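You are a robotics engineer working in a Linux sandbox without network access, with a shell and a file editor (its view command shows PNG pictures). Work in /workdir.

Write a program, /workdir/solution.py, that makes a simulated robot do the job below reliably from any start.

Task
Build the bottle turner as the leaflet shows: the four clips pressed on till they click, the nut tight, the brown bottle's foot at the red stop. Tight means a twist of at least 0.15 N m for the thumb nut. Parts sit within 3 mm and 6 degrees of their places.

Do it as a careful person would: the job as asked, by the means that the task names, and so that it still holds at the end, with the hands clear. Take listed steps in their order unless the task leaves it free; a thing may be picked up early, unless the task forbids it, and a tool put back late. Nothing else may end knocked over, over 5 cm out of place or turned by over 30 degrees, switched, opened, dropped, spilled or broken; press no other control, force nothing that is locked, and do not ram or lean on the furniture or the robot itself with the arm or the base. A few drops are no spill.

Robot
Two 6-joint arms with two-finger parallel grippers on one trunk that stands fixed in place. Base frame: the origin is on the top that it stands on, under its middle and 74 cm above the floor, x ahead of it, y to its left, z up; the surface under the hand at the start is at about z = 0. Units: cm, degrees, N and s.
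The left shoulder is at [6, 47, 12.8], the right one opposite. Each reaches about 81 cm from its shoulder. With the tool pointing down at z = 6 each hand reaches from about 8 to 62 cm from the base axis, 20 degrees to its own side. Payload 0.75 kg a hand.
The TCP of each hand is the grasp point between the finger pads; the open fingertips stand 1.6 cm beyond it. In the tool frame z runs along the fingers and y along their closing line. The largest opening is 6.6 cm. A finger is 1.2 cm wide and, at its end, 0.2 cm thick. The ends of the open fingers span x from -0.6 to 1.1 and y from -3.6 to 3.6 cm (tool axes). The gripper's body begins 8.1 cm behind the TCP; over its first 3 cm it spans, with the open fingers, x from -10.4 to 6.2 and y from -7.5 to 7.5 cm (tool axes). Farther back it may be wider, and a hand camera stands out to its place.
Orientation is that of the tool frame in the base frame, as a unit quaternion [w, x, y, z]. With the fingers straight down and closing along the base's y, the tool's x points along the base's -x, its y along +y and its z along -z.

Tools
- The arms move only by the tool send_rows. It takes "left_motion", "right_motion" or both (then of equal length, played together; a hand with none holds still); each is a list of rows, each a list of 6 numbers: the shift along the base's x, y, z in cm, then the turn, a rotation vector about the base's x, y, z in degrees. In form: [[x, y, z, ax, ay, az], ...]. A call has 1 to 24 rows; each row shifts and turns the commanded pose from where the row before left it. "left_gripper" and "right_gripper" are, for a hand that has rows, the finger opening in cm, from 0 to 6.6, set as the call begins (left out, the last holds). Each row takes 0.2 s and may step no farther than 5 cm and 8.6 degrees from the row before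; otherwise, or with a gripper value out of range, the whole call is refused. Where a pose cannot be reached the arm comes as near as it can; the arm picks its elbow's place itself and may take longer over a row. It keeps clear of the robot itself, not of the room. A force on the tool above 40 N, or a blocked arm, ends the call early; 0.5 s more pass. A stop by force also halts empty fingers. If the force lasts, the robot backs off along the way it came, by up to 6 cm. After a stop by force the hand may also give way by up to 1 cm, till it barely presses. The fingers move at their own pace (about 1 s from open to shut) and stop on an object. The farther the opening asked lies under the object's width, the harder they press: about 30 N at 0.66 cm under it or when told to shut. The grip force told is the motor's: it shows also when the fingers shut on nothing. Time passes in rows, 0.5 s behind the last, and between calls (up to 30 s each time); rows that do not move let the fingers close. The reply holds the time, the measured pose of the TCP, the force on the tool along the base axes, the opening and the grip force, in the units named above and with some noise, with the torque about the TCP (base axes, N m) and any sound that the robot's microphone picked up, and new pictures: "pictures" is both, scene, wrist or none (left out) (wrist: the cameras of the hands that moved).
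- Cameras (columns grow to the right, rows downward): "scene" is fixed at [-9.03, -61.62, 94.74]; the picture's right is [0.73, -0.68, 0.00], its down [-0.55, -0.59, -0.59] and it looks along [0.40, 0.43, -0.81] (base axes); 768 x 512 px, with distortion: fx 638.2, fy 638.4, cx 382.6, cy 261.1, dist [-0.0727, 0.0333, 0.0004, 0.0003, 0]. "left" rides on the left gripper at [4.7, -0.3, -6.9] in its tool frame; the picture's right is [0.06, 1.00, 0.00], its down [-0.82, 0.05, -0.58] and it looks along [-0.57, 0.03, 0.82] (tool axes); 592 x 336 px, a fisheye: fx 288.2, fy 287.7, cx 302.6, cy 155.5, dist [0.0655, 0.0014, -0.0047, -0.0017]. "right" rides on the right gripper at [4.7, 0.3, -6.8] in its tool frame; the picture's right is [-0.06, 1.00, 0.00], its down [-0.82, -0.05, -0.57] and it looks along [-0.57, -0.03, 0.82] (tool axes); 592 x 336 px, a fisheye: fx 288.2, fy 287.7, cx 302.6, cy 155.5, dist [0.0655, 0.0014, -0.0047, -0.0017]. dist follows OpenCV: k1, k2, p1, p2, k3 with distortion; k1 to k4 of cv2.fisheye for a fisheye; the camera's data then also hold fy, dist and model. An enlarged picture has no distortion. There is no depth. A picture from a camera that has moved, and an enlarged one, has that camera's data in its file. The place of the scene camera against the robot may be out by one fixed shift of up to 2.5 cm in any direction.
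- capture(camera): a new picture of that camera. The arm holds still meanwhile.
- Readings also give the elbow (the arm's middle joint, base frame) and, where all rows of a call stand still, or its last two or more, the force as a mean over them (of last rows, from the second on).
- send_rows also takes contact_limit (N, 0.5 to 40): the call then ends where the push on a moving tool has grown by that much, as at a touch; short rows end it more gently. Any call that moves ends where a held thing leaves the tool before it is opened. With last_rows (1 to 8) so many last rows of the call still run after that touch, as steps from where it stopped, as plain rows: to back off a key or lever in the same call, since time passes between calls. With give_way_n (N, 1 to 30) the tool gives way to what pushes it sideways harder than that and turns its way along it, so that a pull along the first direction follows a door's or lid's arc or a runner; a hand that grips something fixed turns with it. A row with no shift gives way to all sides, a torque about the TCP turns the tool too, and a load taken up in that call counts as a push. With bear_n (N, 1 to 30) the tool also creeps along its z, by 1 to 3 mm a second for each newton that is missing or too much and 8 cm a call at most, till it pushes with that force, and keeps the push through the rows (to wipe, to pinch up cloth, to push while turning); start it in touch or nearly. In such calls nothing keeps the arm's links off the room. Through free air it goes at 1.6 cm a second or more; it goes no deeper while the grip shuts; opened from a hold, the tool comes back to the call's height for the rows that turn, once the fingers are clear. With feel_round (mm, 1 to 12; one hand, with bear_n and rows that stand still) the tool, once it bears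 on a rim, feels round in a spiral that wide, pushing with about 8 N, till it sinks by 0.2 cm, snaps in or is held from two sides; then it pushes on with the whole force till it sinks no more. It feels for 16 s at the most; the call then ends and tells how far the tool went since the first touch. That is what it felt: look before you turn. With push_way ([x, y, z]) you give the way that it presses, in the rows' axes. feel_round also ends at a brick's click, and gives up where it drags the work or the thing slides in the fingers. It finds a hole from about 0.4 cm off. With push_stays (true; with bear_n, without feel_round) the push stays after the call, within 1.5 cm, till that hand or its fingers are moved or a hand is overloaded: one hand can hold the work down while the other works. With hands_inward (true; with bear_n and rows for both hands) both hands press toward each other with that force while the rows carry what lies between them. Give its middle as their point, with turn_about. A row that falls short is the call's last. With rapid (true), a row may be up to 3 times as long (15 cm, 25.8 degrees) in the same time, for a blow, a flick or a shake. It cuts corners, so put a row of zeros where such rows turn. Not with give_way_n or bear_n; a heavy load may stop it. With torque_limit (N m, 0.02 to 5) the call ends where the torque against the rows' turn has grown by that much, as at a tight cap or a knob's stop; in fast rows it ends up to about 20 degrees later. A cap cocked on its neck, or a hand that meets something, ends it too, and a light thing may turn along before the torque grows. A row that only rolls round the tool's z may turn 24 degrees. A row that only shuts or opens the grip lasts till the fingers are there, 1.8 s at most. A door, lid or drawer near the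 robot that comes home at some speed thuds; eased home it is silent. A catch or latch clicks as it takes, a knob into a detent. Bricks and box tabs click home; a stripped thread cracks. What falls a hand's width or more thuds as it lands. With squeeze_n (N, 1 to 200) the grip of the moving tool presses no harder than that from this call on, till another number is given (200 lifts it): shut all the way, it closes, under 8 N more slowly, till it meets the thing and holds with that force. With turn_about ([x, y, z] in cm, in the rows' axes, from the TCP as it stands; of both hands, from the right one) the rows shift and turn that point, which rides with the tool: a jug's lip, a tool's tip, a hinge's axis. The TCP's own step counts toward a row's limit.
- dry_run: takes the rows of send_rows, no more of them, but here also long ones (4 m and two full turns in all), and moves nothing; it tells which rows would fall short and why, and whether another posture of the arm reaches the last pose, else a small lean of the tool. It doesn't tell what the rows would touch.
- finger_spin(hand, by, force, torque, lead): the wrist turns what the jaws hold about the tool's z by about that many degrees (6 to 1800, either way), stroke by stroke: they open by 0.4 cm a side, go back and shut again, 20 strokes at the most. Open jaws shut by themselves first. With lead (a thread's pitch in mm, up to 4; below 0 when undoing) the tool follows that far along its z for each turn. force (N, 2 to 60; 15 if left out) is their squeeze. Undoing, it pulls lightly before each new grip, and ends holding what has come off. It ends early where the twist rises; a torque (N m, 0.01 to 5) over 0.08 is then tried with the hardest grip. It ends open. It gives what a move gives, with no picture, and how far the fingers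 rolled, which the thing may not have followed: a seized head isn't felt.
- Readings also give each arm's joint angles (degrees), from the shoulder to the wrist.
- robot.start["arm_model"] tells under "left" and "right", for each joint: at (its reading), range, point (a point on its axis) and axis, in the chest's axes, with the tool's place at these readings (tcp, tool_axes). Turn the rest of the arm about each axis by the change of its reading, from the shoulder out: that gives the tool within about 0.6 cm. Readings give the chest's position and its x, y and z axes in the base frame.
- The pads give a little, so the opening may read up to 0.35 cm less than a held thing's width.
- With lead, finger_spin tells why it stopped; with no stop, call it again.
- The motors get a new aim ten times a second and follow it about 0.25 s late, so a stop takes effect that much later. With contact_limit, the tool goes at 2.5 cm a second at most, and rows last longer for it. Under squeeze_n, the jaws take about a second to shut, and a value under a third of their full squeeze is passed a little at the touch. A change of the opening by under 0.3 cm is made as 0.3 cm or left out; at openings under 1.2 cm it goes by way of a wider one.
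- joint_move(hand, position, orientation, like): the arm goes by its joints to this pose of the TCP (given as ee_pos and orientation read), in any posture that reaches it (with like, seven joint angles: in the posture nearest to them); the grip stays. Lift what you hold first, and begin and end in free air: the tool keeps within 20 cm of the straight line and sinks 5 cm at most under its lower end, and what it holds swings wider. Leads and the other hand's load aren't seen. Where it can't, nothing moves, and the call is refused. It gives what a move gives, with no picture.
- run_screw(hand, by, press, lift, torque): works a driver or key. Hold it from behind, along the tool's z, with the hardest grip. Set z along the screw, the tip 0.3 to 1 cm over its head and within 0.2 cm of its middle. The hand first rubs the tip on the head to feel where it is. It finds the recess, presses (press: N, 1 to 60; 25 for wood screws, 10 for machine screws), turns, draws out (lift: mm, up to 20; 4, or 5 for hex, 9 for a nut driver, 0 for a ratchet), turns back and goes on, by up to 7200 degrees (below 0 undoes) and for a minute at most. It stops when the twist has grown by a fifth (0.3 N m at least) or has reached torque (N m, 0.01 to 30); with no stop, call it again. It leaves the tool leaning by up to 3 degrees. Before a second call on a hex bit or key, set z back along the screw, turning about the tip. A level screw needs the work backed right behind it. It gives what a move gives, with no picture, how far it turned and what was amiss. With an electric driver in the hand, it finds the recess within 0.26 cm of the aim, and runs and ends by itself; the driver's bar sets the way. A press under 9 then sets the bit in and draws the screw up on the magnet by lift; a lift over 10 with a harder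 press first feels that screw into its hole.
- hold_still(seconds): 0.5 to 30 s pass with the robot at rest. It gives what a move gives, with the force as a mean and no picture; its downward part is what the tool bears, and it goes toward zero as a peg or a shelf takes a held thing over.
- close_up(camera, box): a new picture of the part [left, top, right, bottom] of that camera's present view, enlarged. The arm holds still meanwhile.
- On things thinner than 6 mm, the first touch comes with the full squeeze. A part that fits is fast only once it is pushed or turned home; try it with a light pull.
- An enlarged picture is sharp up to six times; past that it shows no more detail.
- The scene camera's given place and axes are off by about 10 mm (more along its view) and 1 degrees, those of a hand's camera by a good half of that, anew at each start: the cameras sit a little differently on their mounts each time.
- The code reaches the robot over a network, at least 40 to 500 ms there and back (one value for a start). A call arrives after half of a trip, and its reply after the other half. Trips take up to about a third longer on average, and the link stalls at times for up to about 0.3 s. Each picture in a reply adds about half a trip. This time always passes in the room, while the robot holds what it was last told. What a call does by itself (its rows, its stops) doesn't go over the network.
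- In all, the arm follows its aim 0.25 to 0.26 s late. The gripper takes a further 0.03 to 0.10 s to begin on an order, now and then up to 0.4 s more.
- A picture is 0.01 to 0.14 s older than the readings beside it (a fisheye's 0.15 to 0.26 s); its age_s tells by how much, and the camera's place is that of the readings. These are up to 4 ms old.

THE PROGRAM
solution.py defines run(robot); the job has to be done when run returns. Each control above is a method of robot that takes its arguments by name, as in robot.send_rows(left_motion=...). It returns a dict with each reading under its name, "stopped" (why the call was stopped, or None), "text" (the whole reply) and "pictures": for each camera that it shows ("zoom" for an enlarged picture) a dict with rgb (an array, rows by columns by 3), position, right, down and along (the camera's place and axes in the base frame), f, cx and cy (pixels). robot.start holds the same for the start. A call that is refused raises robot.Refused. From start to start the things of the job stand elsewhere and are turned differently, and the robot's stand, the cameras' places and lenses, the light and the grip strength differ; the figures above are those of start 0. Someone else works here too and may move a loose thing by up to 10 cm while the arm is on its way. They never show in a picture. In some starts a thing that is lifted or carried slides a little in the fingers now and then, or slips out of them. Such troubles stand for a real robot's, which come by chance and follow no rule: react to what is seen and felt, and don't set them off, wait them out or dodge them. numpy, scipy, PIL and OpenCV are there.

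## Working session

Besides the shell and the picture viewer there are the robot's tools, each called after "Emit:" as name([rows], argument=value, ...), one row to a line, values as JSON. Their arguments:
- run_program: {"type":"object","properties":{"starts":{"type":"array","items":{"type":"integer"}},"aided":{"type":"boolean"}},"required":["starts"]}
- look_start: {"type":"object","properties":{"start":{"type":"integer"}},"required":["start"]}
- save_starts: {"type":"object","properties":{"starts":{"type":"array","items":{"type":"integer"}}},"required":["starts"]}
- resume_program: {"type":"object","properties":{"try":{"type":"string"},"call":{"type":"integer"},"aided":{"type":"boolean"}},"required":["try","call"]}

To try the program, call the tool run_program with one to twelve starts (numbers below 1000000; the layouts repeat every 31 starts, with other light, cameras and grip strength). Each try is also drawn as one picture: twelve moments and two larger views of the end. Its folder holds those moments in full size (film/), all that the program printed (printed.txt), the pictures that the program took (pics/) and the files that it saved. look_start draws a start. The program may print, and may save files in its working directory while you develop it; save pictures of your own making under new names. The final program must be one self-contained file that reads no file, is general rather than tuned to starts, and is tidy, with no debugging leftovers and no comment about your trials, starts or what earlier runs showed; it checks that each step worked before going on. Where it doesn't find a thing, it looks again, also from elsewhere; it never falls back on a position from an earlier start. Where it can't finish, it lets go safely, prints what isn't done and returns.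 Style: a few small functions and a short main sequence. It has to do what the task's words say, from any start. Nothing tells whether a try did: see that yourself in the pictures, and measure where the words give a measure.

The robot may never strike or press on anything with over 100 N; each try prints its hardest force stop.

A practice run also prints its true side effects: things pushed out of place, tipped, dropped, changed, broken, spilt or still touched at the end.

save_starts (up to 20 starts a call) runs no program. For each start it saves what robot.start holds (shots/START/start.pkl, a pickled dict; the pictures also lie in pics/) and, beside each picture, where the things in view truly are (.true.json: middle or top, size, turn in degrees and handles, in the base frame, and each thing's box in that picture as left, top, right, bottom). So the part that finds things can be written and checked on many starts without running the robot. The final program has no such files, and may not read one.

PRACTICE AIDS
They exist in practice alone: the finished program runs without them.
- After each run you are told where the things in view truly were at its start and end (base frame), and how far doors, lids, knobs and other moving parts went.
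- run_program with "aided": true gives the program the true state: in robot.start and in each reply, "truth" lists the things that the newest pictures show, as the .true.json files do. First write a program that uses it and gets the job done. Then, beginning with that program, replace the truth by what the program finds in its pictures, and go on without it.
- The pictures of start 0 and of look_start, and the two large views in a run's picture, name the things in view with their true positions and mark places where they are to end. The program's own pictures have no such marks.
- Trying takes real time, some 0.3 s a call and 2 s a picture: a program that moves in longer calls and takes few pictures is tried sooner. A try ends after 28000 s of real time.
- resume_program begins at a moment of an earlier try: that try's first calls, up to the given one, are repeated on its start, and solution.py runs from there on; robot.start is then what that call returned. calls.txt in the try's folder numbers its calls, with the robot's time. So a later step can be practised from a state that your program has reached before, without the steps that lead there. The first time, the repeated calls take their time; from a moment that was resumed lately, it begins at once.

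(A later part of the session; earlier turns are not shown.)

```bash
cd /workdir; cat src/g_bench.py src/h_survey.py
```

```text
# ---------------------------------------------------------------- the bench: what is where, and ways round it


BACK_WALL = 68
BACK = 6  # how far behind a grip the hand pauses to look
LEANS = range(-54, 61, 6)
STROKE = 60  # the hand turns the nut from this many degrees before its goal to as many after it
DETOURS = [np.array([0, -rise, rise * pull, 0, 0, 0]) for rise in (0, 5, 10, 16, 24, 34) for pull in (0, 0.8)[:1 + (rise > 0)]]
STOCK = {BOTTLE: 1, HOPPER: 1, PEG: 1, POST: 1, ARM: 1, NUT: 1, PAN: 1, ROLLER: 2, BLOCK: 4, CLIP: 4}


class Thing:
    """pose is None while it isn't found; home is where its support stands.

    Once it is fitted, seat is its place on the base, and stance is how it was last seen to stand there.
    """

    def __init__(self, kind, pose=None):
        self.kind, self.pose, self.home, self.seat, self.score = kind, pose, None, None, 0
        self.stance, self.last_place, self.failed_grasps, self.snapped = np.eye(4), None, [], False

    def lose(self):
        self.last_place, self.pose, self.seat, self.score = self.pose[:3, 3], None, None, 0
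        self.failed_grasps = []


# One way to take a thing: the hand, how the thing is turned for it, the tool's pose on the thing so turned,
# and the width between the fingers once they grip and before.
Plan = namedtuple("Plan", "cost hand thing turn grasp width opening", defaults=[None] * 6)


def opening(width, play):
    return min(width + play, OPEN)


class Bench:
    def __init__(self, robot):
        self.hands = [Hand(robot, side) for side in ("left", "right")]
        self.things = [Thing(PEDESTAL, frame(hand.shoulder * [1, 1, 0])) for hand in self.hands] + [Thing(POLE, frame())]
        self.base, self.easel = Thing(BASE), Thing(EASEL)
        self.left_wall = self.hands[0].shoulder[1] + 9  # taken to be close by till the table is seen to go farther
        self.things += [self.base, self.easel] + [Thing(kind) for kind in STOCK for _ in range(STOCK[kind])]

    def loose(self, *kinds):
        return [thing for thing in self.things if thing.kind in kinds and thing.seat is None]

    def fitted(self):
        return [thing for thing in self.things if thing.seat is not None]

    def shapes(self, *skip):
        return ([(thing.kind.shape, thing.pose) for thing in self.things if thing.pose is not None and thing not in skip]
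                + [(thing.kind.support.shape, thing.home) for thing in self.things if thing.home is not None])

    def shift_base(self, pose):
        self.base.pose = pose
        for thing in self.fitted():
            thing.pose = pose @ thing.seat

    def covers(self, picture, *skip):
        return picture.fingers + self.shapes(*skip)

    def clearances(self, points, skip):
        """How near the points come to the table, the walls and each thing."""
        gaps = [points[:, 2].min(), BACK_WALL - points[:, 0].max(), self.left_wall - points[:, 1].max()]
        for shape, pose in self.shapes(skip):
            local = apply(inv(pose), points)
            near = local[((local > shape.low - 4) & (local < shape.high + 4)).all(1)]
            if len(near):
                gaps.append(shape.distance(near).min())
        return np.array(gaps)

    def effort(self, hand, pose, width, rise, skip):
        """The cost of working at a tool pose: the arm's strain and the hand's nearness to things."""
        postures = [hand.solve(each) for each in (pose, pose @ at(-BACK), moved(pose, (0, 0, rise)))]
        cost = sum(hand.strain(joints) for joints in postures)
        for joints in postures:
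            if cost < np.inf:
                gaps = self.clearances(hand.points(joints, width), skip)
                cost += np.sum(np.clip(1 - gaps / 1.2, 0, 1) ** 2) if gaps.min() > 0.05 else np.inf
        return cost

    def put_efforts(self, hand, thing, goal, grasp, width):
        """The effort at the goal for each turn that leaves the thing as it is; the nut's is that of a whole stroke."""
        kind = thing.kind
        efforts = [self.effort(hand, goal @ turn @ grasp, opening(width, 0.8), kind.depth + 2, thing) for turn in kind.turns]
        steps = STROKE // kind.symmetry if kind is NUT else 0
        return np.mean([np.roll(efforts, step) for step in range(-steps, steps + 1)], 0)

    def plan(self, thing, start, goal, grips):
        """The easiest way to take the thing from the start to the goal; the pads square up a thing that they meet askew."""
        kind, best = thing.kind, Plan(np.inf)
        for lean, hand, (point, heading, width) in product(sorted(LEANS, key=abs), self.hands, grips):
            skew = (heading + 45) % 90 - 45
            grasp, wide = pointing(point, heading - skew, lean) @ frame(-PAD), opening(width, 1.6 + abs(skew) / 20)
            cost = ((lean - 3) / 30) ** 2 + max(abs(lean) - 36, 0) / 6 + (skew / 30) ** 2
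            cost += sum(np.exp(-20 * abs(grasp - failed)[:3, :3].max() ** 2) for failed in thing.failed_grasps)
            if cost >= best.cost:
                continue
            turns = [turn @ frame(point) @ about_z(skew) @ inv(frame(point)) for turn in kind.turns]
            takes = [self.effort(hand, start @ turn @ grasp, wide, 1, thing) for turn in turns]
            cost += 0.7 * min(takes)
            if cost < best.cost:
                cost += min(self.put_efforts(hand, thing, goal, grasp, width))
            if cost < best.cost:
                best = Plan(cost, hand, thing, turns[np.argmin(takes)], grasp, width, wide)
        return best

    def free_spots(self, thing):
        """Resting poses on the table with room round them."""
        points = thing.kind.shape.points[::9]
        for x, y, heading in product((16, 24, 32, 40), range(-36, 37, 9), range(0, 360, 90)):
            pose = frame((x, y, 0), (0, 0, heading)) @ thing.kind.rests[0]
            if heading < thing.kind.symmetry and self.clearances(apply(pose, points), thing)[1:].min() > 3.9:
                yield pose

    def risk(self, hand, joints):
        """A cost that is over 20 where the hand or its load would hit something, or the arm can't go."""
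        points = hand.points(joints, hand.width)
        if hand.load:
            points = np.r_[points, apply(hand.forward(joints + hand.offsets)[2] @ hand.hold, hand.load.kind.shape.points[::9])]
        gaps = self.clearances(points, hand.load)
        return np.sum(np.clip(1 - gaps / 4, 0, 2) ** 2 + 20 * (gaps < 0.3)) + min(hand.strain(joints) / 4, 20)

    def swing(self, hand, pose, **options):
        """Go to a pose by the joints, in an arch that clears what is known."""
        hand.pin_command()
        start, end = hand.joints, hand.solve(pose)

        def path(detour, count):
            phase = np.linspace(0, np.pi, count + 1)[1:, None]
            return start + (1 - np.cos(phase)) / 2 * (end - start) + np.sin(phase) * detour

        detour = min(DETOURS, key=lambda each: 0.01 * abs(each).sum() + sum(self.risk(hand, joints) for joints in path(each, 16)[:-1]))
        count = int(np.max((abs(end - start) / 2 + abs(detour)) * np.pi / [4, 4, 5, 7, 7, 7])) + 3
        hand.follow([*path(detour, count), end], **options)
        if hand.reply["stopped"]:
            raise Setback("the hand was held up on its way")


# ---------------------------------------------------------------- the survey


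FAINT, CLEAR = 0.42, 0.58  # scores of a fit that may be, and of one that surely is, the thing looked for
# x, y, z, heading and lean of the left hand where it looks for things; the right hand's are their mirror image
OUTLOOKS = [(24, 28, 28, -20, -20), (37, 33, 26, 0, 15), (28, 22, 26, 25, -15), (30, 44, 26, -50, -10), (24, 10, 26, -30, -15),
            (40, 20, 24, 10, 10), (38, 50, 24, 0, 10)]
BASE_OUTLOOKS = [(26, 8, 26, -10, 5), (22, 2, 22, 20, 20), (33, 14, 22, -65, 15), (24, 0, 30, 0, 0), (28, -8, 28, -20, 15),
                 (26, 18, 30, -40, 0)]


def levelled(pose, kind):
    """The pose that a thing of this kind has when it rests there."""
    def upright(rest):
        link = pose @ inv(rest)
        return frame((*link[:2, 3], 0), (0, 0, heading_of(link))) @ rest
    return min(map(upright, kind.rests), key=lambda each: np.linalg.norm(gap(each, pose) * [1, 1, 1, 0.05, 0.05, 0.05]))


def sight(picture, thing, covers, shift, turn, blur=0.4):
    """Fit a thing near where it is thought to be; blur is the doubt in the camera's pose."""
    cov = (spread(thing.pose, frame(thing.pose[:3, 3]), (shift, shift, 0.05), (0.2, 0.2, turn))
           + spread(thing.pose, picture.pose, 0.4 * blur, blur))
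    return fit(picture, thing.kind.shape, thing.pose, cov, covers)


def outlook(hand, x, y, z, heading, lean):
    return pointing((x, hand.sign * y, z), hand.sign * heading, lean)


def calibrate(bench, views):
    """Fit the offsets of all joints, and the base's place, to views of the base."""
    def misses(x):
        base, found = frame((x[0], x[1], 0), (0, 0, x[2])), [x[3:] / np.tile([1, 0.6, 0.5, 2.5, 1, 1.7], 2)]
        for hand, joints, tool in views:
            offsets = x[3:9] if hand.sign > 0 else x[9:]
            found.append(gap(hand.forward(joints + offsets)[2], base @ tool) / np.repeat([0.12, 0.25], 3))
        return np.concatenate(found)

    start = np.r_[gap(np.eye(4), bench.base.pose)[[0, 1, 5]], np.zeros(12)]
    result = least_squares(misses, start, loss="soft_l1", f_scale=2)
    x = result.x
    print("calib", x.round(2), np.abs(result.fun[12:]).reshape(-1, 6).max(1).round(1))
    bench.base.pose = frame((x[0], x[1], 0), (0, 0, x[2]))
    bench.hands[0].offsets, bench.hands[1].offsets = x[3:9], x[9:]


def park(bench, hand):
    bench.swing(hand, outlook(hand, 32, 39, 25, -15, 0))


def make_way(bench, hand):
    """Park the other hand, unless it already stands high on its own side."""
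    for other in bench.hands:
        if other is not hand and (other.sign * other.pose[1, 3] < 27 or other.pose[2, 3] < 22):
            park(bench, other)


def base_sightings(bench, hand, blur):
    """Look for the base from one outlook after another; gives each picture that shows it, and its pose there."""
    for view in BASE_OUTLOOKS:
        shift = (0, 0, 0) if bench.base.pose is None else bench.base.pose[:3, 3] - [33, 0, 0]
        bench.swing(hand, moved(outlook(hand, *view), shift))
        picture = hand.look()
        found = max(candidates(picture, BASE, picture.fingers, blur, 3, bench.fitted()),
                    key=lambda each: each.share * (each.seen > 300), default=None)
        print("base?", hand.side, found and (round(found.share, 2), round(found.seen), gap(np.eye(4), found.pose)))
        if found and found.share > 0.7 and found.seen > 300:
            yield picture, found.pose


def survey_base(bench):
    """Find the base and the leaflet behind it, and calibrate both arms on the base."""
    views, leaflets = [], []
    for hand in bench.hands:
        bench.swing(hand, outlook(hand, *OUTLOOKS[0]))
    for hand in bench.hands:
        hand.look()
        for picture, base in islice(base_sightings(bench, hand, 2.5), 3):
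            views.append((hand, hand.joints, inv(base) @ hand.pose))
            guess = frame((51.5, base[1, 3], 0))
            leaflet = fit(picture, LEAFLET.shape, guess, spread(guess, guess, (2.5, 4, 0.5), (1, 2, 5)), picture.fingers)
            leaflets.append((leaflet.score * leaflet.whole, inv(base) @ leaflet.pose))
            if bench.base.pose is None:
                bench.base.pose, bench.easel.pose = levelled(base, BASE), guess
        park(bench, hand)
    if len({view[0] for view in views}) < 2:
        raise Setback("the base isn't found")
    calibrate(bench, views)
    bench.easel.pose = levelled(bench.base.pose @ max(leaflets, key=lambda each: each[0])[1], EASEL)
    print("leaflet", [round(each[0], 2) for each in leaflets], gap(np.eye(4), bench.easel.pose))


def scan(bench, picture, kind):
    """Enter the loose things of this kind that the picture shows."""
    things = bench.loose(kind)
    covers = picture.fingers + [each for each in bench.shapes(*things) if not kind.support or each[0] is not kind.support.shape]
    for found in candidates(picture, kind, covers, 0.5, len(things) + 2):
        score, points = found.score * min(1, 0.35 + found.whole), apply(found.pose, kind.shape.points[::7])
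        twins = [thing for thing in things if thing.pose is not None and kind.shape.distance(apply(inv(thing.pose), points)).min() < 0]
        thing = min(twins or things, key=lambda each: each.score)
        if score > max(thing.score, FAINT):
            thing.pose, thing.score = levelled(found.pose, kind), score
            thing.home = thing.pose if kind.support else None


def table_edge(picture, start):
    """How far to the left of this y the picture shows the grey table top, and so no wall."""
    for y in np.arange(start, 80, 0.5):
        line = np.linspace([20, y, 0], [60, y, 0], 40)
        line = line[picture.shows(line, picture.fingers)]
        if len(line) < 6 or np.median(sample(picture.likeness("grey"), picture.project(line))) < 0.5:
            return y
    return 80


def overlook(hand, point, distance):
    """A tool pose from which the hand's camera sees the table round this point."""
    heading = np.degrees(np.arctan2(*(point - hand.shoulder)[1::-1]))
    poses = {lean: pointing((*point[:2], 0), heading, lean) @ at(-distance) for lean in range(-20, 61, 10)}
    return poses[min(poses, key=lambda lean: hand.strain(hand.solve(poses[lean])) + ((lean + 10) / 40) ** 2)]


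def search(bench, kinds):
    """Look where lost things last were, then from one outlook after another, till all are clearly seen."""
    views = []
    for thing in bench.loose(*kinds):
        if thing.pose is None and thing.last_place is not None:
            hand = min(bench.hands, key=lambda each: np.linalg.norm(each.shoulder - thing.last_place))
            views += [(hand, overlook(hand, thing.last_place, distance)) for distance in (20, 28)]
    views += [(hand, outlook(hand, *view)) for view in OUTLOOKS for hand in bench.hands]
    for k, (hand, pose) in enumerate(views):
        if bench.risk(hand, hand.solve(pose)) >= 20:
            continue
        make_way(bench, hand)
        bench.swing(hand, pose, width=OPEN)
        picture = hand.look()
        bench.left_wall = max(bench.left_wall, table_edge(picture, bench.left_wall - 2) - 1.5)
        for kind in kinds:
            if any(thing.score < 0.75 for thing in bench.loose(kind)):
                scan(bench, picture, kind)
        print("scan", k, hand.side, bench.left_wall, [round(thing.score * 100) for thing in bench.loose(*kinds)])
        if all(thing.score > CLEAR for thing in bench.loose(*kinds)):
            return


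def find_base(bench):
    """Look for the base anew, with a hand that is free, and note if it has moved."""
    hand = min(bench.hands, key=lambda each: 100 * bool(each.load) + abs(each.pose[1, 3]))
    make_way(bench, hand)
    for _, base in islice(base_sightings(bench, hand, 0.5), 1):
        if np.linalg.norm(gap(bench.base.pose, base) * [1, 1, 0, 0, 0, 0.25]) > 0.6:
            bench.shift_base(levelled(base, BASE))
    park(bench, hand)
```

```bash
cd /workdir; cat src/i_work.py src/j_main.py
```

```text
# ---------------------------------------------------------------- taking a part


def take(bench, plan):
    """Look at the thing from nearer and nearer, grip it and lift it."""
    hand, thing, grasp = plan.hand, plan.thing, plan.turn @ plan.grasp
    print("== take", thing.kind.name, hand.side, "cost %.1f lean %d" % (plan.cost, np.degrees(np.arcsin(-plan.grasp[2, 0]))), plan.width, plan.opening, thing.pose[:3, 3], hand.reply.get("clock"), hand.robot.n)
    thing.failed_grasps.append(plan.grasp)
    make_way(bench, hand)
    bench.swing(hand, thing.pose @ grasp @ at(-BACK), width=plan.opening)
    for backs, doubt in (((2.8,), 0.35), ((1.2, 0), 0.12)):
        picture = hand.look(thing.pose)
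        found = sight(picture, thing, bench.covers(picture, thing), doubt, 15 * doubt)
        print("see %.2f %.2f %d" % (found.share, found.score, found.seen), gap(thing.pose, found.pose))
        if found.score < FAINT:
            thing.lose()
            raise Setback(f"the {thing.kind.name} isn't where it was")
        thing.pose = found.pose
        for back in backs:
            hand.settle(thing.pose @ grasp @ at(-back), 0.25 if back else 0.12)
    hold = inv(hand.pose) @ thing.pose @ plan.turn
    hand.grip(0)
    print("grip", hand.width, gap(inv(plan.grasp), hold))
    if abs(hand.width + 0.1 - plan.width) > 0.35:
        hand.grip(plan.opening)
        raise Setback(f"the fingers missed the {thing.kind.name}")
    hand.load, hand.hold, hand.held_width = thing, hold, hand.width
    thing.failed_grasps.pop()
    hand.glide(moved(hand.pose, (0, 0, 4)))


def let_go(hand):
    """Take the load off the arm, open the fingers a little and draw them back."""
    hand.load = None
    hand.follow([hand.joints] * 3, free=False, width=opening(hand.held_width + 0.1, 0.8))
    hand.glide(hand.pose @ at(-BACK), free=False)


def turned_goal(bench, hand, goal):
    """The goal, turned as suits the way the load is held, and the effort there."""
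    efforts = bench.put_efforts(hand, hand.load, goal, inv(hand.hold), hand.held_width)
    return goal @ hand.load.kind.turns[np.argmin(efforts)], min(efforts)


def set_down(bench, hand, spot):
    """Put the load down on the table."""
    thing, goal = hand.load, turned_goal(bench, hand, spot)[0]
    print("== set down", thing.kind.name, goal[:3, 3])
    bench.swing(hand, moved(goal, (0, 0, 4)) @ inv(hand.hold))
    hand.look(goal)
    hand.settle(moved(goal, (0, 0, 0.8)) @ inv(hand.hold), 0.3)
    sink(hand, goal, 4)
    let_go(hand)
    thing.pose, thing.failed_grasps = goal, []


def put_aside(bench, hand):
    """Put the load back on its support, or on a free spot of the table."""
    spots = bench.free_spots(hand.load) if hand.load.home is None else [hand.load.home]
    set_down(bench, hand, min(spots, key=lambda spot: turned_goal(bench, hand, spot)[1]))


def restage(bench, things, goal):
    """Move one of the things to a spot on the table from where it can be taken to the goal."""
    options = []
    for thing in things:
        kind, spots = thing.kind, list(bench.free_spots(thing))
        for spot in sorted(spots, key=lambda each: np.linalg.norm(each[:3, 3] - (thing.pose + goal)[:3, 3] / 2))[:8]:
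            first = bench.plan(thing, thing.pose, spot, kind.grips + kind.spare_grips)
            options.append((first.cost + bench.plan(thing, spot, goal, kind.grips).cost, first, spot))
    return min(options, key=lambda option: option[0], default=(np.inf, None, None))


def fetch(bench, kind, goal):
    """Take up a loose thing of this kind in a grip that suits the goal; gives the hand."""
    for _ in range(3):
        if any(thing.pose is None for thing in bench.loose(kind)):
            search(bench, [kind])
        things = [thing for thing in bench.loose(kind) if thing.pose is not None]
        things = [thing for thing in things if thing.score > CLEAR] or things
        plan = min((bench.plan(thing, thing.pose, goal, kind.grips) for thing in things), key=lambda each: each.cost, default=Plan(np.inf))
        cost, first, spot = restage(bench, things, goal) if plan.cost > 3.5 and not kind.support else (np.inf, None, None)
        if plan.cost == cost == np.inf:
            for thing in things:
                thing.lose()
            break
        if plan.cost < cost + 1:
            take(bench, plan)
            return plan.hand
        take(bench, first)
        set_down(bench, first.hand, spot)
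    raise Setback(f"no {kind.name} is found within reach")


# ---------------------------------------------------------------- fitting a part


# Shifts ahead, to the left and up, as the hand faces: to look past its load, and to try again for a hole.
LOOKOUTS = [(0, 0, 0), (0, 4.5, 0), (0, -4.5, 0), (-9, 6, 2), (-9, -6, 2), (-16, 12, 2), (-16, -12, 2), (5, 9, 4), (5, -9, 4)]
ASIDES = 0.12 * np.array([(0, 0, 0), (0, 0, 0), (1, 0, 0), (-1, 0, 0), (0, 1, 0), (0, -1, 0), (2, 0, 0), (-2, 0, 0)])

def over(goal, kind, up):
    return goal @ frame((kind.slant * max(up, 0), 0, up))


def height(hand, goal):
    """How far the load is above its goal."""
    return (hand.pose @ hand.hold)[2, 3] - goal[2, 3]


def beside(pose, tool, shift):
    return moved(pose, apply(about_z(heading_of(tool @ about_y(180))), shift))


def sink(hand, goal, force):
    """Lower the load to the goal in small steps; where it is held up, bear on it with at most that force."""
    kind, push = hand.load.kind, 0
    while push <= force and height(hand, goal) > kind.floor:
        before = height(hand, goal)
        up = max(before - (0.7 if 1 < before < kind.depth - 0.6 else 0.35), kind.floor - 0.15)
        hand.follow([hand.solve(over(goal, kind, up) @ inv(hand.hold))], free=False, push=push)
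        print("  sink", push, gap(np.eye(4), inv(goal) @ hand.pose @ hand.hold), hand.reply[hand.side + "_ft_force"], hand.reply["stopped"] or "", hand.heard)
        push = 0 if height(hand, goal) < before - 0.15 else push + 4


def locate(bench, hand, host, seat, otherwise=None, picture=None):
    """Look where a seat on its host appears; gives otherwise if too much is hidden to tell."""
    picture = picture or hand.look(host.pose @ seat)
    base = found = sight(picture, bench.base, bench.covers(picture, bench.base, hand.load), 0.3, 1.5)
    print("base %.2f %.2f %.2f %.2f" % (found.share, found.score, found.whole, found.doubt(host.stance @ seat)), gap(bench.base.pose, found.pose))
    if base.whole > 0.06 and base.score < CLEAR:
        hand.glide(moved(hand.pose, (0, 0, 5)), free=False)
        find_base(bench)
        raise Setback("the base isn't where it was")
    if base.doubt(np.eye(4)) < 0.2:
        bench.shift_base(levelled(base.pose, BASE))
    if host is not bench.base:
        guess = base.pose @ host.seat
        link = carry(guess, base.pose)
        found = fit(picture, host.kind.shape, guess, link @ base.cov @ link.T + spread(guess, guess, *host.kind.play),
                    bench.covers(picture, host, hand.load))
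        print("host %.2f %.2f %d %.2f" % (found.share, found.score, found.seen, found.doubt(seat)), gap(np.eye(4), inv(guess) @ found.pose))
    if found.doubt(seat) < 0.12 and found.score > FAINT:
        anchor = inv(base.pose) @ found.pose @ at(host.kind.anchor)
        host.stance = frame(anchor[:3, 3], (0, 0, heading_of(anchor))) @ at(-host.kind.anchor)
    elif otherwise is None or base.doubt(host.stance @ seat) > 0.18:
        return otherwise
    return base.pose @ host.stance @ seat


def approach(bench, hand, host, seat):
    """Bring the load over its seat, and give the seat's pose; if the load hides it from everywhere, the other hand looks."""
    kind = hand.load.kind
    for shift in LOOKOUTS:
        pose = over(host.pose @ seat, kind, kind.depth + 4) @ inv(hand.hold)
        pose = beside(pose, pose, shift)
        if bench.risk(hand, hand.solve(pose)) < 20 and (hand.solve(pose)[2] > 33 or not any(shift)):
            bench.swing(hand, pose)
            goal = locate(bench, hand, host, seat)
            if goal is not None:
                break
    else:
        find_base(bench)
        goal = host.pose @ seat
    if any(shift):
        bench.swing(hand, over(goal, kind, kind.depth + 3) @ inv(hand.hold))
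    return goal


def seated(kind, miss, tilt=5):
    """Whether a thing that is off its seat by this pose sits well; the nut only has to be on its stud."""
    miss = gap(np.eye(4), miss)
    if kind is NUT:
        return np.linalg.norm(miss[:3]) < 0.9
    return abs(miss[:2]).max() < 0.3 and -0.6 < miss[2] < 0.3 and np.linalg.norm(miss[3:5 if kind.symmetry < 90 else 6]) < tilt


def insert(bench, hand, host, seat):
    """Bring the load down into its seat by eye; where it meets the rim, lift it and try a little to one side."""
    kind = hand.load.kind
    goal, effort = turned_goal(bench, hand, host.pose @ seat)
    print("== insert", kind.name, "effort %.1f" % effort, hand.robot.n)
    if effort == np.inf:
        put_aside(bench, hand)
        raise Setback(f"the {kind.name} needs another grip")
    seat = inv(host.pose) @ goal @ about_z(STROKE * (kind is NUT))
    goal = approach(bench, hand, host, seat)
    for aside in ASIDES:
        for up in (1.9, 1.1, 0.45):
            if up < 1.9:
                goal = locate(bench, hand, host, seat, goal)
            hover = over(beside(goal, hand.pose, aside), kind, kind.depth + up) @ inv(hand.hold)
            hand.glide(hover)
            print("  hover", gap(np.eye(4), inv(goal) @ hand.pose @ hand.hold))
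        hand.settle(hover, 0.13, hand.hold[:3, 3], 0.3)
        for step in kind.entry:
            hand.glide(beside(goal, hand.pose, aside) @ step @ inv(hand.hold), free=False)
            print("  entry", gap(np.eye(4), inv(goal) @ hand.pose @ hand.hold), hand.reply[hand.side + "_ft_force"])
        sink(hand, beside(goal, hand.pose, aside), min(kind.push, 8))
        if 0.2 < height(hand, goal) < kind.depth - 0.4:
            sink(hand, goal, kind.push)
        goal = locate(bench, hand, host, seat, goal)
        print("in", gap(np.eye(4), inv(goal) @ hand.load.pose))
        if seated(kind, inv(goal) @ hand.load.pose) or "snap" in hand.heard:
            return goal
        hand.glide(moved(hand.pose, (0, 0, kind.depth + 2.8 - height(hand, goal))), free=False)
    put_aside(bench, hand)
    raise Setback(f"the {kind.name} didn't go in")


def inspect(bench, hand, thing, host, seat):
    """Check by eye, from two places if need be, that the thing sits in its seat; if not, it counts as loose again."""
    for again in (False, True):
        if again:
            bench.swing(hand, overlook(hand, thing.pose[:3, 3], thing.pose[2, 3] + thing.kind.shape.high[2] + 8))
        picture = hand.look(thing.pose)
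        goal = locate(bench, hand, host, seat, host.pose @ seat, picture)
        found = fit(picture, thing.kind.shape, goal, spread(goal, goal, (0.2, 0.15, 0.2), (4, 1, 2)), bench.covers(picture, thing))
        print("final %.2f %.2f %d" % (found.share, found.score, found.seen), gap(np.eye(4), inv(goal) @ found.pose))
        if found.score > FAINT and seated(thing.kind, inv(goal) @ found.pose, 9):
            return
    thing.lose()
    if found.score > FAINT:
        thing.pose = found.pose
    raise Setback(f"the {thing.kind.name} didn't stay in its place")


def mount(bench, kind, host, seat, finish=None):
    """Fit a thing of this kind into the seat on its host."""
    hand = next((hand for hand in bench.hands if hand.load), None) or fetch(bench, kind, host.pose @ seat)
    thing, hand.heard = hand.load, ""
    goal = insert(bench, hand, host, seat)
    if finish:
        finish(hand, goal, host)
    thing.seat = thing.stance = inv(bench.base.pose) @ host.pose @ seat
    thing.pose = bench.base.pose @ thing.seat
    let_go(hand)
    thing.snapped = "snap" in hand.heard
    inspect(bench, hand, thing, host, seat)
    return thing


def bear_down(hand):
    """Press straight down, harder and harder, till something snaps."""
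    start = aim = hand.pose
    for force in (8, 16, 22, 27, 32, 37):
        hand.follow([hand.solve(aim)], free=False, push=force)
        drift = apply(hand.pose, PAD) - apply(start, PAD)
        print("  press", force, drift, gap(start, hand.pose)[3:], hand.reply[hand.side + "_ft_force"], hand.reply["stopped"] or "", hand.heard)
        if "snap" in hand.heard or hand.reply["stopped"] or np.linalg.norm(drift) > 0.6:
            break
        aim = moved(aim, -drift * [0.6, 0.6, 0])
    hand.follow([hand.solve(start)] * 2, free=False)


def press(bench, clip, block):
    """Set the fingertips on the clip and press it till it snaps."""
    if clip.snapped:
        return
    plan = bench.plan(clip, clip.pose, clip.pose, [((0, 0, 1.9), 0, 1.2)])
    hand, grasp, seat = plan.hand, plan.turn @ plan.grasp, inv(block.seat) @ clip.seat
    tip = np.array([0.28 - 0.5 * np.sign(round(grasp[2, 0], 3)), 0, 1.55])
    grasp = moved(grasp, [0, 0, 1.4] - apply(grasp, tip))
    print("== press", hand.side, "cost %.1f lean %d" % (plan.cost, np.degrees(np.arcsin(-plan.grasp[2, 0]))), hand.robot.n)
    make_way(bench, hand)
    bench.swing(hand, clip.pose @ at(4) @ grasp, width=2.8)
    goal = locate(bench, hand, block, seat, clip.pose)
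    hand.glide(goal @ at(2) @ grasp, width=1.6)
    goal = locate(bench, hand, block, seat, goal)
    for up in (1, 0.4):
        hand.glide(goal @ at(up) @ grasp)
    hand.heard = ""
    hand.glide(goal @ at(-0.1) @ grasp, free=False)
    print("  touch", gap(np.eye(4), inv(goal) @ hand.pose @ inv(grasp)))
    bear_down(hand)
    hand.glide(moved(hand.pose, (0, 0, 5)), free=False)
    clip.snapped = "snap" in hand.heard
    if not clip.snapped:
        raise Setback("a clip didn't click")


def stroke(hand, axis, hold, end, **options):
    """Turn the hand about the z of this frame till what it holds has that heading."""
    start = heading_of(inv(axis) @ hand.pose @ hold)
    headings = np.r_[np.linspace(start, end, int(abs(end - start) / 7.5) + 2)[1:], end]
    hand.follow([hand.solve(axis @ about_z(heading) @ inv(hold)) for heading in headings], free=False, **options)
    twist = np.dot(hand.reply[hand.side + "_moment"], hand.pose[:3, 2])
    turned_by = start - heading_of(inv(axis) @ hand.pose @ hold)
    print("  stroke", gap(np.eye(4), inv(axis) @ hand.pose @ hold), "%.2f" % twist, hand.width, (hand.reply["stopped"] or "")[:70], hand.heard)
    return turned_by


def engage(hand, goal, arm):
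    """Give the nut its first turn, pressing lightly."""
    stroke(hand, goal @ at(-0.3, (0, 0, -STROKE)), hand.hold, -STROKE, torque_limit=0.22)


def square_up(hand, goal, arm):
    """With the hopper in its hole, swing the arm within its play till it stands square to the base."""
    hole = frame((0, -7.5, 0))
    aside = (inv(arm.stance @ hole) @ arm.seat @ hole)[0, 3]
    print("  square up", aside)
    hand.glide(moved(goal, aside * arm.pose[:3, 0]) @ inv(hand.hold), free=False)


def tighten(bench, arm):
    """Set the nut on its stud, and turn it stroke by stroke till the twist stops the hand twice running."""
    if bench.loose(NUT):
        mount(bench, NUT, arm, at(1.15), engage)
    nut = next(thing for thing in bench.fitted() if thing.kind is NUT)
    plan = bench.plan(nut, nut.pose, nut.pose, NUT.grips)
    hand, hold = plan.hand, inv(plan.grasp)
    seat = NUT.turns[np.argmin(bench.put_efforts(hand, nut, nut.pose, plan.grasp, plan.width))]
    print("== tighten cost %.1f lean %d" % (plan.cost, np.degrees(np.arcsin(-plan.grasp[2, 0]))), hand.robot.n)
    bench.swing(hand, nut.pose @ seat @ about_z(STROKE) @ plan.grasp @ at(-3), width=3.6)
    stopped = False
    for _ in range(40):
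        stud = locate(bench, hand, arm, np.eye(4), arm.pose)
        axis = stud @ about_z(-heading_of(inv(bench.base.pose) @ stud)) @ at(nut.seat[2, 3] - arm.seat[2, 3]) @ seat
        hand.settle(axis @ about_z(STROKE) @ plan.grasp, 0.12)
        hand.grip(0)
        if abs(hand.width + 0.1 - plan.width) > 0.5:
            hand.grip(3.6)
            break
        turned_by = stroke(hand, axis, hold, -STROKE, torque_limit=0.22)
        tight, stopped = stopped and turned_by < 20, "torque" in (hand.reply["stopped"] or "")
        nut.seat[2, 3] = max(nut.seat[2, 3] - turned_by / 3600, arm.seat[2, 3] + 0.6)
        hand.grip(3.6)
        if stopped:
            hand.pin_command()
        if tight and stopped:
            return hand.glide(hand.pose @ at(-BACK), free=False)
        stroke(hand, axis @ at(0.7), hold, STROKE)
    nut.lose()
    raise Setback("the thumb nut isn't on its thread")


# ---------------------------------------------------------------- the job


class GiveUp(Exception):
    """A step failed time after time."""


def persist(bench, step, *arguments):
    """Do a step; after a setback lift the hands clear and try again."""
    for attempt in range(8):
        try:
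            for hand in bench.hands:
                if attempt and hand.pose[2, 3] < 20:
                    hand.glide(moved(hand.pose, (0, 0, 5)), free=False)
            return step(bench, *arguments)
        except Setback as setback:
            print(f"Setback: {setback}.")
            reason = str(setback)
    raise GiveUp(reason)


def build(bench):
    base = bench.base
    blocks = [persist(bench, mount, BLOCK, base, frame((x, y, 1.2))) for x, y in BLOCK_HOLES]
    persist(bench, mount, PEG, base, frame((-11, -2, 1.2)))
    for y in (0.6, -4.6):
        persist(bench, mount, ROLLER, base, frame((-5, y, 5.4)))
    for block in reversed(blocks):
        clip = persist(bench, mount, CLIP, block, at(4.2))
        persist(bench, press, clip, block)
    persist(bench, mount, PAN, base, frame((10, -2, 1.2)))
    post = persist(bench, mount, POST, base, frame((7.8, 5.5, 1.2)))
    persist(bench, mount, BOTTLE, base, frame((-0.2, -2, 8.8)))
    arm = persist(bench, mount, ARM, post, at(12.2))
    persist(bench, tighten, arm)
    persist(bench, mount, HOPPER, arm, frame((0, -7.5, -2)), square_up)


def withdraw(bench):
    """Put down what is held, and park both hands."""
    for hand in bench.hands:
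        try:
            if hand.load:
                put_aside(bench, hand)
            park(bench, hand)
        except Setback as setback:
            print(f"While withdrawing, {setback}.")


def run(robot):
    bench = Bench(robot)
    try:
        persist(bench, survey_base)
        persist(bench, search, list(STOCK))
        build(bench)
    except GiveUp as reason:
        print(f"Not done: {reason}. Still to fit:", ", ".join(thing.kind.name for thing in bench.loose(*STOCK)))
    withdraw(bench)
```

```bash
cd /workdir; cat dev/drive.py dev/ov.py dev/s.sh dev/ed.py dev/show.py dev/tr.py; cat solution.py; cat build.py
```

```text
from aid import *
import traceback,time
NOM={'stop peg':[(-11,-2,5.4)],'bearing block':[(x,y,3.7) for x,y in BLOCK_HOLES],'roller':[(-5,.6,5.4),(-5,-4.6,5.4)],'bearing clip':[(x,y,6.05) for x,y in BLOCK_HOLES],
 'hopper post':[(7.8,5.5,7.9)],'catch pan':[(10,-2,2.7)],'small brown bottle':[(-.05,-2,8.65)],'hopper arm':[(7.8,1.65,13.4)],'sand hopper':[(7.8,-2,14.6)]}
def judge(T):
    b=[t for t in T if t['name']=='turner base'][0]; B=frame([*b['centre'][:2],0],[0,0,b['yaw']]); out=[]
    for t in T:
        if t['name'] in NOM:
            c=apply(inv(B),t['centre']); d=min((c-n for n in NOM[t['name']]),key=np.linalg.norm); yaw=(t['yaw']-b['yaw']+45)%90-45
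            out.append('%s %s%s t%s%s'%(t['name'].split()[-1][:4],','.join('%.0f'%(x*10) for x in d),'' if t['name'] in('stop peg','sand hopper') else ' y%.0f'%yaw,t.get('tilt'),' !!' if np.linalg.norm(d)>.3 else ''))
    print('JUDGE(mm)',len(out),'; '.join(out))
def go(robot,state=None,stop=99):
    robot=setup(robot); done=[]; count=[0]; orig=core.persist; t0=time.time()
    if state:
        bench,done=restore(robot,'/workdir/runs/'+state); robot.n=int(state.split('_')[-1][:-4])
        for h in bench.hands: h.note(robot.start if 'right_ee_pos' in robot.start else robot.hold_still(seconds=.5))
        core.Bench=lambda robot: bench
    def persist(bench,step,*args):
        k=count[0]; count[0]+=1
        if k<len(done): return None if done[k] is None else bench.things[done[k]]
        if k>=stop: raise core.GiveUp('dev stop')
        save(bench,robot,'%d %s'%(k,step.__name__),list(done))
        r=orig(bench,step,*args); done.append(bench.things.index(r) if isinstance(r,Thing) else None); return r
    core.persist=persist; fits=open('fits.pkl','wb'); fit0=core.fit; names={id(k.shape):n for n,k in ALL.items()}
    def fit(picture,shape,*a):
        r=fit0(picture,shape,*a)
        if id(shape) in names: pickle.dump((robot.n,names[id(shape)],picture.pose,r.pose,r.score,picture.cast),fits); fits.flush()
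        return r
    core.fit=fit
    try: core.run(robot)
    except Exception: traceback.print_exc(file=sys.stdout)
    T=robot.capture(camera='scene').get('truth')
    if T: judge(T)
    print('real %.0f s'%(time.time()-t0))
"""ov.py RUN call call ... : close-ups with the outlines of the fits that the program made on them (needs fits.pkl)"""
from aid import *
from tools import overlay,montage,load
run=sys.argv[1]; want=[int(a) for a in sys.argv[2:] if a.isdigit()]; crop=[a for a in sys.argv[2:] if a.startswith('c')]
log={e[0]:e for e in load('../runs/'+run,False)}; F={}
with open('../runs/%s/fits.pkl'%run,'rb') as f:
    while True:
        try: n,name,cam,pose,score,cast=pickle.load(f)
        except Exception: break
        F.setdefault(n,{}); old=F[n].get(name)
        if old is None or score>old[2]+.07: F[n][name]=(cam,pose,score,cast)
ims=[];lab=[]
for n in want:
    while log[n][1]!='close_up': n+=1
    d=dict(log[n][3]['pictures']['zoom']); d['rgb']=cv2.imdecode(d['rgb'],1); fs=F.get(n,{})
    cam,_,_,cast=next(iter(fs.values())) if fs else (np.eye(4),0,0,(0,0)); P=Picture(d,cam,cast)
    items=[(ALL[k].shape,v[1]) for k,v in fs.items() if not(crop and k in('base','leaflet'))]
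    ims.append(overlay(P,items,3,int(crop[0][1:])) if crop else overlay(P,items,1)); lab.append(str(n))
montage(ims,'../tmp/m.png',min(len(ims),4 if crop else 3),1 if crop else min(1,2.3/min(len(ims),3)),lab)
#!/bin/bash
# s.sh RUN [pattern] : short form of a run's log
grep -E "${2:-^==|^in |^final|Setback|LOST|JUDGE|Not done|Trace|Error|real}" /workdir/runs/$1/out.txt | grep -v SAVED | sed -E 's/ +/ /g; s/\[ /[/g; s/\b0\././g' | cut -c1-${3:-400}
def rd(f): return open('/workdir/src/'+f).read()
def wr(f,s): open('/workdir/src/'+f,'w').write(s)
def sub(f,a,b):
    s=rd(f); assert s.count(a)==1,(f,a,s.count(a)); wr(f,s.replace(a,b))
def fn(f,name,new):
    """replace a top-level function or a method by new text"""
    import re
    s=rd(f); m=re.search(r'^( *)(def|class) %s\b'%name,s,re.M); assert m,name; ind=m.group(1)
    e=re.search(r'\n+(?=^ {0,%d}\S)'%len(ind),s[m.end():],re.M); end=m.end()+e.start() if e else len(s.rstrip('\n'))
    wr(f,s[:m.start()]+new.strip('\n')+s[end:] if new else s[:m.start()]+s[end:].lstrip('\n'))
"""show.py run first last : montage of the close-ups between two calls, and a list of the calls"""
from tools import *
log=load('../runs/'+sys.argv[1]); a,b=int(sys.argv[2]),int(sys.argv[3]); ims=[];lab=[]
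for n,name,kw,rep,dt in log[a:b+1]:
    if name=='close_up': ims.append(np.ascontiguousarray(rep['pictures']['zoom']['rgb'][:,:,::-1])); lab.append(str(n))
    elif len(sys.argv)>4:
        side=sys.argv[4]; print(n,name,len(kw.get(side+'_motion',[])),{k:v for k,v in kw.items() if 'motion' not in k and k not in('position','orientation')},rep.get(side+'_ee_pos'),rep.get(side+'_ft_force'),rep.get(side+'_gripper_width'),rep.get('stopped') or '',[l for l in rep['text'].split('\n') if 'heard' in l or 'reach' in l or 'short' in l] or '')
if ims: montage(ims,'../tmp/m.png',min(len(ims),4),min(1,2.6/min(len(ims),4)),lab)
"""tr.py RUN a b name : true pose of a thing in the base's frame, at each picture"""
from aid import *
from rec import load
log=load('../runs/'+sys.argv[1],False); a,b=int(sys.argv[2]),int(sys.argv[3]); B=None
for n,name,kw,rep,dt in log:
    T=rep.get('truth') or []
    for t in T:
        if t['name']=='turner base': B=frame([*t['centre'][:2],0],[0,0,t['yaw']])
    if a<=n<=b and (name=='close_up' or len(sys.argv)>5):
        for t in T:
            if sys.argv[4] in t['name']: print(n,name,apply(inv(B),t['centre']),t['yaw'],t['tilt'],t['foot_top_z'],tw(B)[[0,1,5]])
import sys; sys.path.insert(0,'/workdir/dev')
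from drive import go
def run(robot): go(robot)
import glob,sys
src=''.join(open(f).read() for f in sorted(glob.glob('/workdir/src/[a-z]_*.py')))
open('/workdir/dev/core.py','w').write(src)
```

```bash
cd /workdir; grep -n "SAVED\|Setback\|==\|JUDGE" runs/038_start79/out.txt | tail -30; awk '/== take thumb nut/{f=1} f' runs/038_start79/out.txt | cut -c1-200 | head -70
```

```text
408:== insert clip effort 1.0 433
432:== SAVED 449 16 press 703.8 357.7
433:== press left cost 1.0 lean 0 449
442:== SAVED 462 17 mount 720.0 357.7
443:== take catch pan right cost 0.4 lean 0 5.6 6.6 [14.3  -9.63  0.  ] 357.7 462
450:== insert catch pan effort 0.3 475
477:== SAVED 499 18 mount 726.5 773.6
478:== take hopper post right cost 0.4 lean 18 1.8 3.4000000000000004 [ 34.76 -29.54   0.5 ] 773.6 499
485:== insert hopper post effort 0.1 509
515:== SAVED 537 19 mount 726.5 826.5
516:== take bottle right cost 1.1 lean 29 5.8 6.6 [ 48.65 -34.     3.7 ] 826.5 537
523:== insert bottle effort 0.1 547
554:== SAVED 582 20 mount 726.5 886.6
555:== take hopper arm right cost 2.2 lean -24 3 4.6 [ 19.04 -35.72   0.6 ] 886.6 582
562:== insert hopper arm effort 0.8 592
623:== SAVED 643 21 tighten 726.5 969.1
624:== take thumb nut right cost 1.8 lean 29 2.5 4.1 [ 25.61 -42.45   0.  ] 969.1 643
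631:== insert thumb nut effort 0.3 653
661:Setback: the thumb nut didn't stay in its place.
671:== take thumb nut right cost 1.7 lean 29 2.5 4.1 [ 47.7  -38.54   0.  ] 1084.0 710
673:Setback: the thumb nut isn't where it was.
690:Setback: no thumb nut is found within reach.
700:== take thumb nut right cost 1.6 lean 29 2.5 4.1 [ 48.11 -39.99   0.  ] 1296.8 810
702:Setback: the thumb nut isn't where it was.
718:Setback: no thumb nut is found within reach.
735:Setback: no thumb nut is found within reach.
752:== take thumb nut right cost 1.7 lean 29 2.5 4.1 [ 47.66 -38.41   0.  ] 1674.5 995
754:Setback: the thumb nut isn't where it was.
771:Setback: no thumb nut is found within reach.
773:JUDGE(mm) 15 bloc -0,-0,0 y-1 t1; bloc 0,1,0 y0 t0; bloc -1,-2,1 y-1 t3; bloc 0,0,0 y0 t1; roll 1,1,0 y0 t3; roll 1,-2,0 y-1 t9; bott -2,-1,0 y0 t1; peg -1,1,0 t0; post 0,-2,0 y0 t1; arm 0,-3,-4 y0 t7 !!; hopp 374,14,-109 t0 !!; pan -1,-1,0 y0 t0; clip -1,-3,0 y-1 t3 !!; clip 0,0,-0 y0 t1; clip -0,-0,-0 y-1 t1
== take thumb nut right cost 1.8 lean 29 2.5 4.1 [ 25.61 -42.45   0.  ] 969.1 643
see 0.94 0.75 229 [-0.64  0.04 -0.1  -0.08  0.07 -3.48]
  settle 1 [-0.03 -0.05  0.02]
see 0.91 0.75 286 [ 0.05  0.02  0.1  -0.02  0.12  0.13]
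  settle 1 [-0.1   0.08 -0.03]
  settle 1 [-0.06  0.06 -0.07]
grip 2.35 [-0.03  0.03  0.1   0.07  0.33  0.05]
== insert thumb nut effort 0.3 653
held 0.71 0.71 136 [ 0.1  -0.03 -0.03 -0.02 -0.52 -0.04] 
base 0.85 0.84 0.21 0.06 [ 0.19 -0.09 -0.3  -0.11 -0.3  -0.18]
host 0.93 0.82 672 0.03 [-0.1  -0.35  0.06  7.53 -0.18  0.3 ]
  hover [-0.08  0.1   1.68  0.44  0.31 -0.12]
held 0.59 0.61 192 [-0.    0.   -0.04 -0.07 -0.53 -0.08] 
base 1.00 0.99 0.11 0.10 [-0.07  0.07 -0.26 -0.04 -0.29  0.04]
host 0.97 0.79 914 0.03 [-0.03 -0.35  0.17  7.94 -0.4   0.14]
  hover [-0.01  0.1   0.86  0.4   0.31 -0.15]
held 0.60 0.61 184 [-0.06  0.05  0.35 -0.8   2.64  1.27] 
base 0.96 0.97 0.11 0.10 [-0.01  0.03 -0.26 -0.05 -0.3   0.02]
host 0.96 0.78 919 0.03 [-0.04 -0.33  0.18  7.97 -0.79  0.07]
  hover [ 0.13  0.05  0.75 -0.15 -0.07  0.37]
  settle 1 [ 0.02  0.03 -0.02]
  sink 0 [-0.08 -0.07  0.35  0.09  0.14 -0.04] [-2.1, -0.7, 1.8]  
  sink 0 [-0.09 -0.1  -0.06  0.08  0.17 -0.04] [13.1, 14.2, 3.2]  
  sink 0 [-0.09 -0.15 -0.22 -0.06  0.04 -0.29] [12.0, 12.8, 2.3]  
  sink 0 [-0.05 -0.15 -0.26 -0.21 -0.19 -0.27] [12.9, 13.4, 3.9]  
  sink 4 [-0.08 -0.1  -0.26 -0.08 -0.4  -0.32] [-5.2, -5.5, 4.8]  
held 0.62 0.62 188 [ 0.   -0.    0.05 -0.11  0.5   0.39] 
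base 0.95 0.97 0.12 0.10 [-0.04 -0.01 -0.28 -0.05 -0.32 -0.  ]
host 0.99 0.80 703 0.04 [ 0.04 -0.34  0.23  8.22 -0.65 -0.23]
in [ 0.03 -0.07 -0.35  0.08  0.13 -0.28]
  stroke [  0.07  -0.21   0.16   0.29  -0.35 -60.06] -0.03 2.31  
base 1.00 1.00 0.03 0.11 [ 0.08 -0.08  0.03 -0.1  -0.08  0.14]
host 0.86 0.86 279 0.12 [-0.03 -0.08  0.02  5.17 -0.   -0.34]
final 0.66 0.43 134 [ 0.44 -0.26 -0.83 -4.21  0.38 -0.31]
base 0.83 0.87 0.28 0.07 [ 0.12  0.05 -0.16 -0.23 -0.31 -0.1 ]
host 0.93 0.82 678 0.04 [-0.07 -0.31  0.02  8.04 -0.09 -0.15]
final 0.70 0.40 105 [ 0.08 -0.88 -0.51  6.38  0.31 -0.25]
Setback: the thumb nut didn't stay in its place.
scan 0 left 67.0 [0]
scan 1 left 67.0 [50]
scan 2 left 67.0 [50]
scan 3 right 67.0 [50]
scan 4 left 67.0 [50]
scan 5 right 67.0 [50]
scan 6 left 67.0 [50]
scan 7 right 67.0 [50]
scan 8 left 67.0 [59]
== take thumb nut right cost 1.7 lean 29 2.5 4.1 [ 47.7  -38.54   0.  ] 1084.0 710
see 0.00 0.04 231 [ 0.11 -0.03 -0.   -0.01 -0.02 -0.1 ]
Setback: the thumb nut isn't where it was.
scan 0 right 67.0 [0]
scan 1 right 67.0 [0]
scan 2 left 67.0 [0]
scan 3 right 67.0 [0]
scan 4 left 67.0 [0]
scan 5 right 67.0 [0]
scan 6 left 67.0 [0]
scan 7 right 67.0 [0]
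scan 8 left 67.0 [55]
scan 9 right 67.0 [55]
scan 10 left 67.0 [56]
scan 11 right 67.0 [56]
scan 12 left 67.0 [56]
scan 13 right 67.0 [56]
scan 14 left 67.0 [56]
scan 15 right 67.0 [56]
Setback: no thumb nut is found within reach.
scan 0 right 67.0 [0]
scan 1 right 67.0 [0]
scan 2 left 67.0 [0]
```

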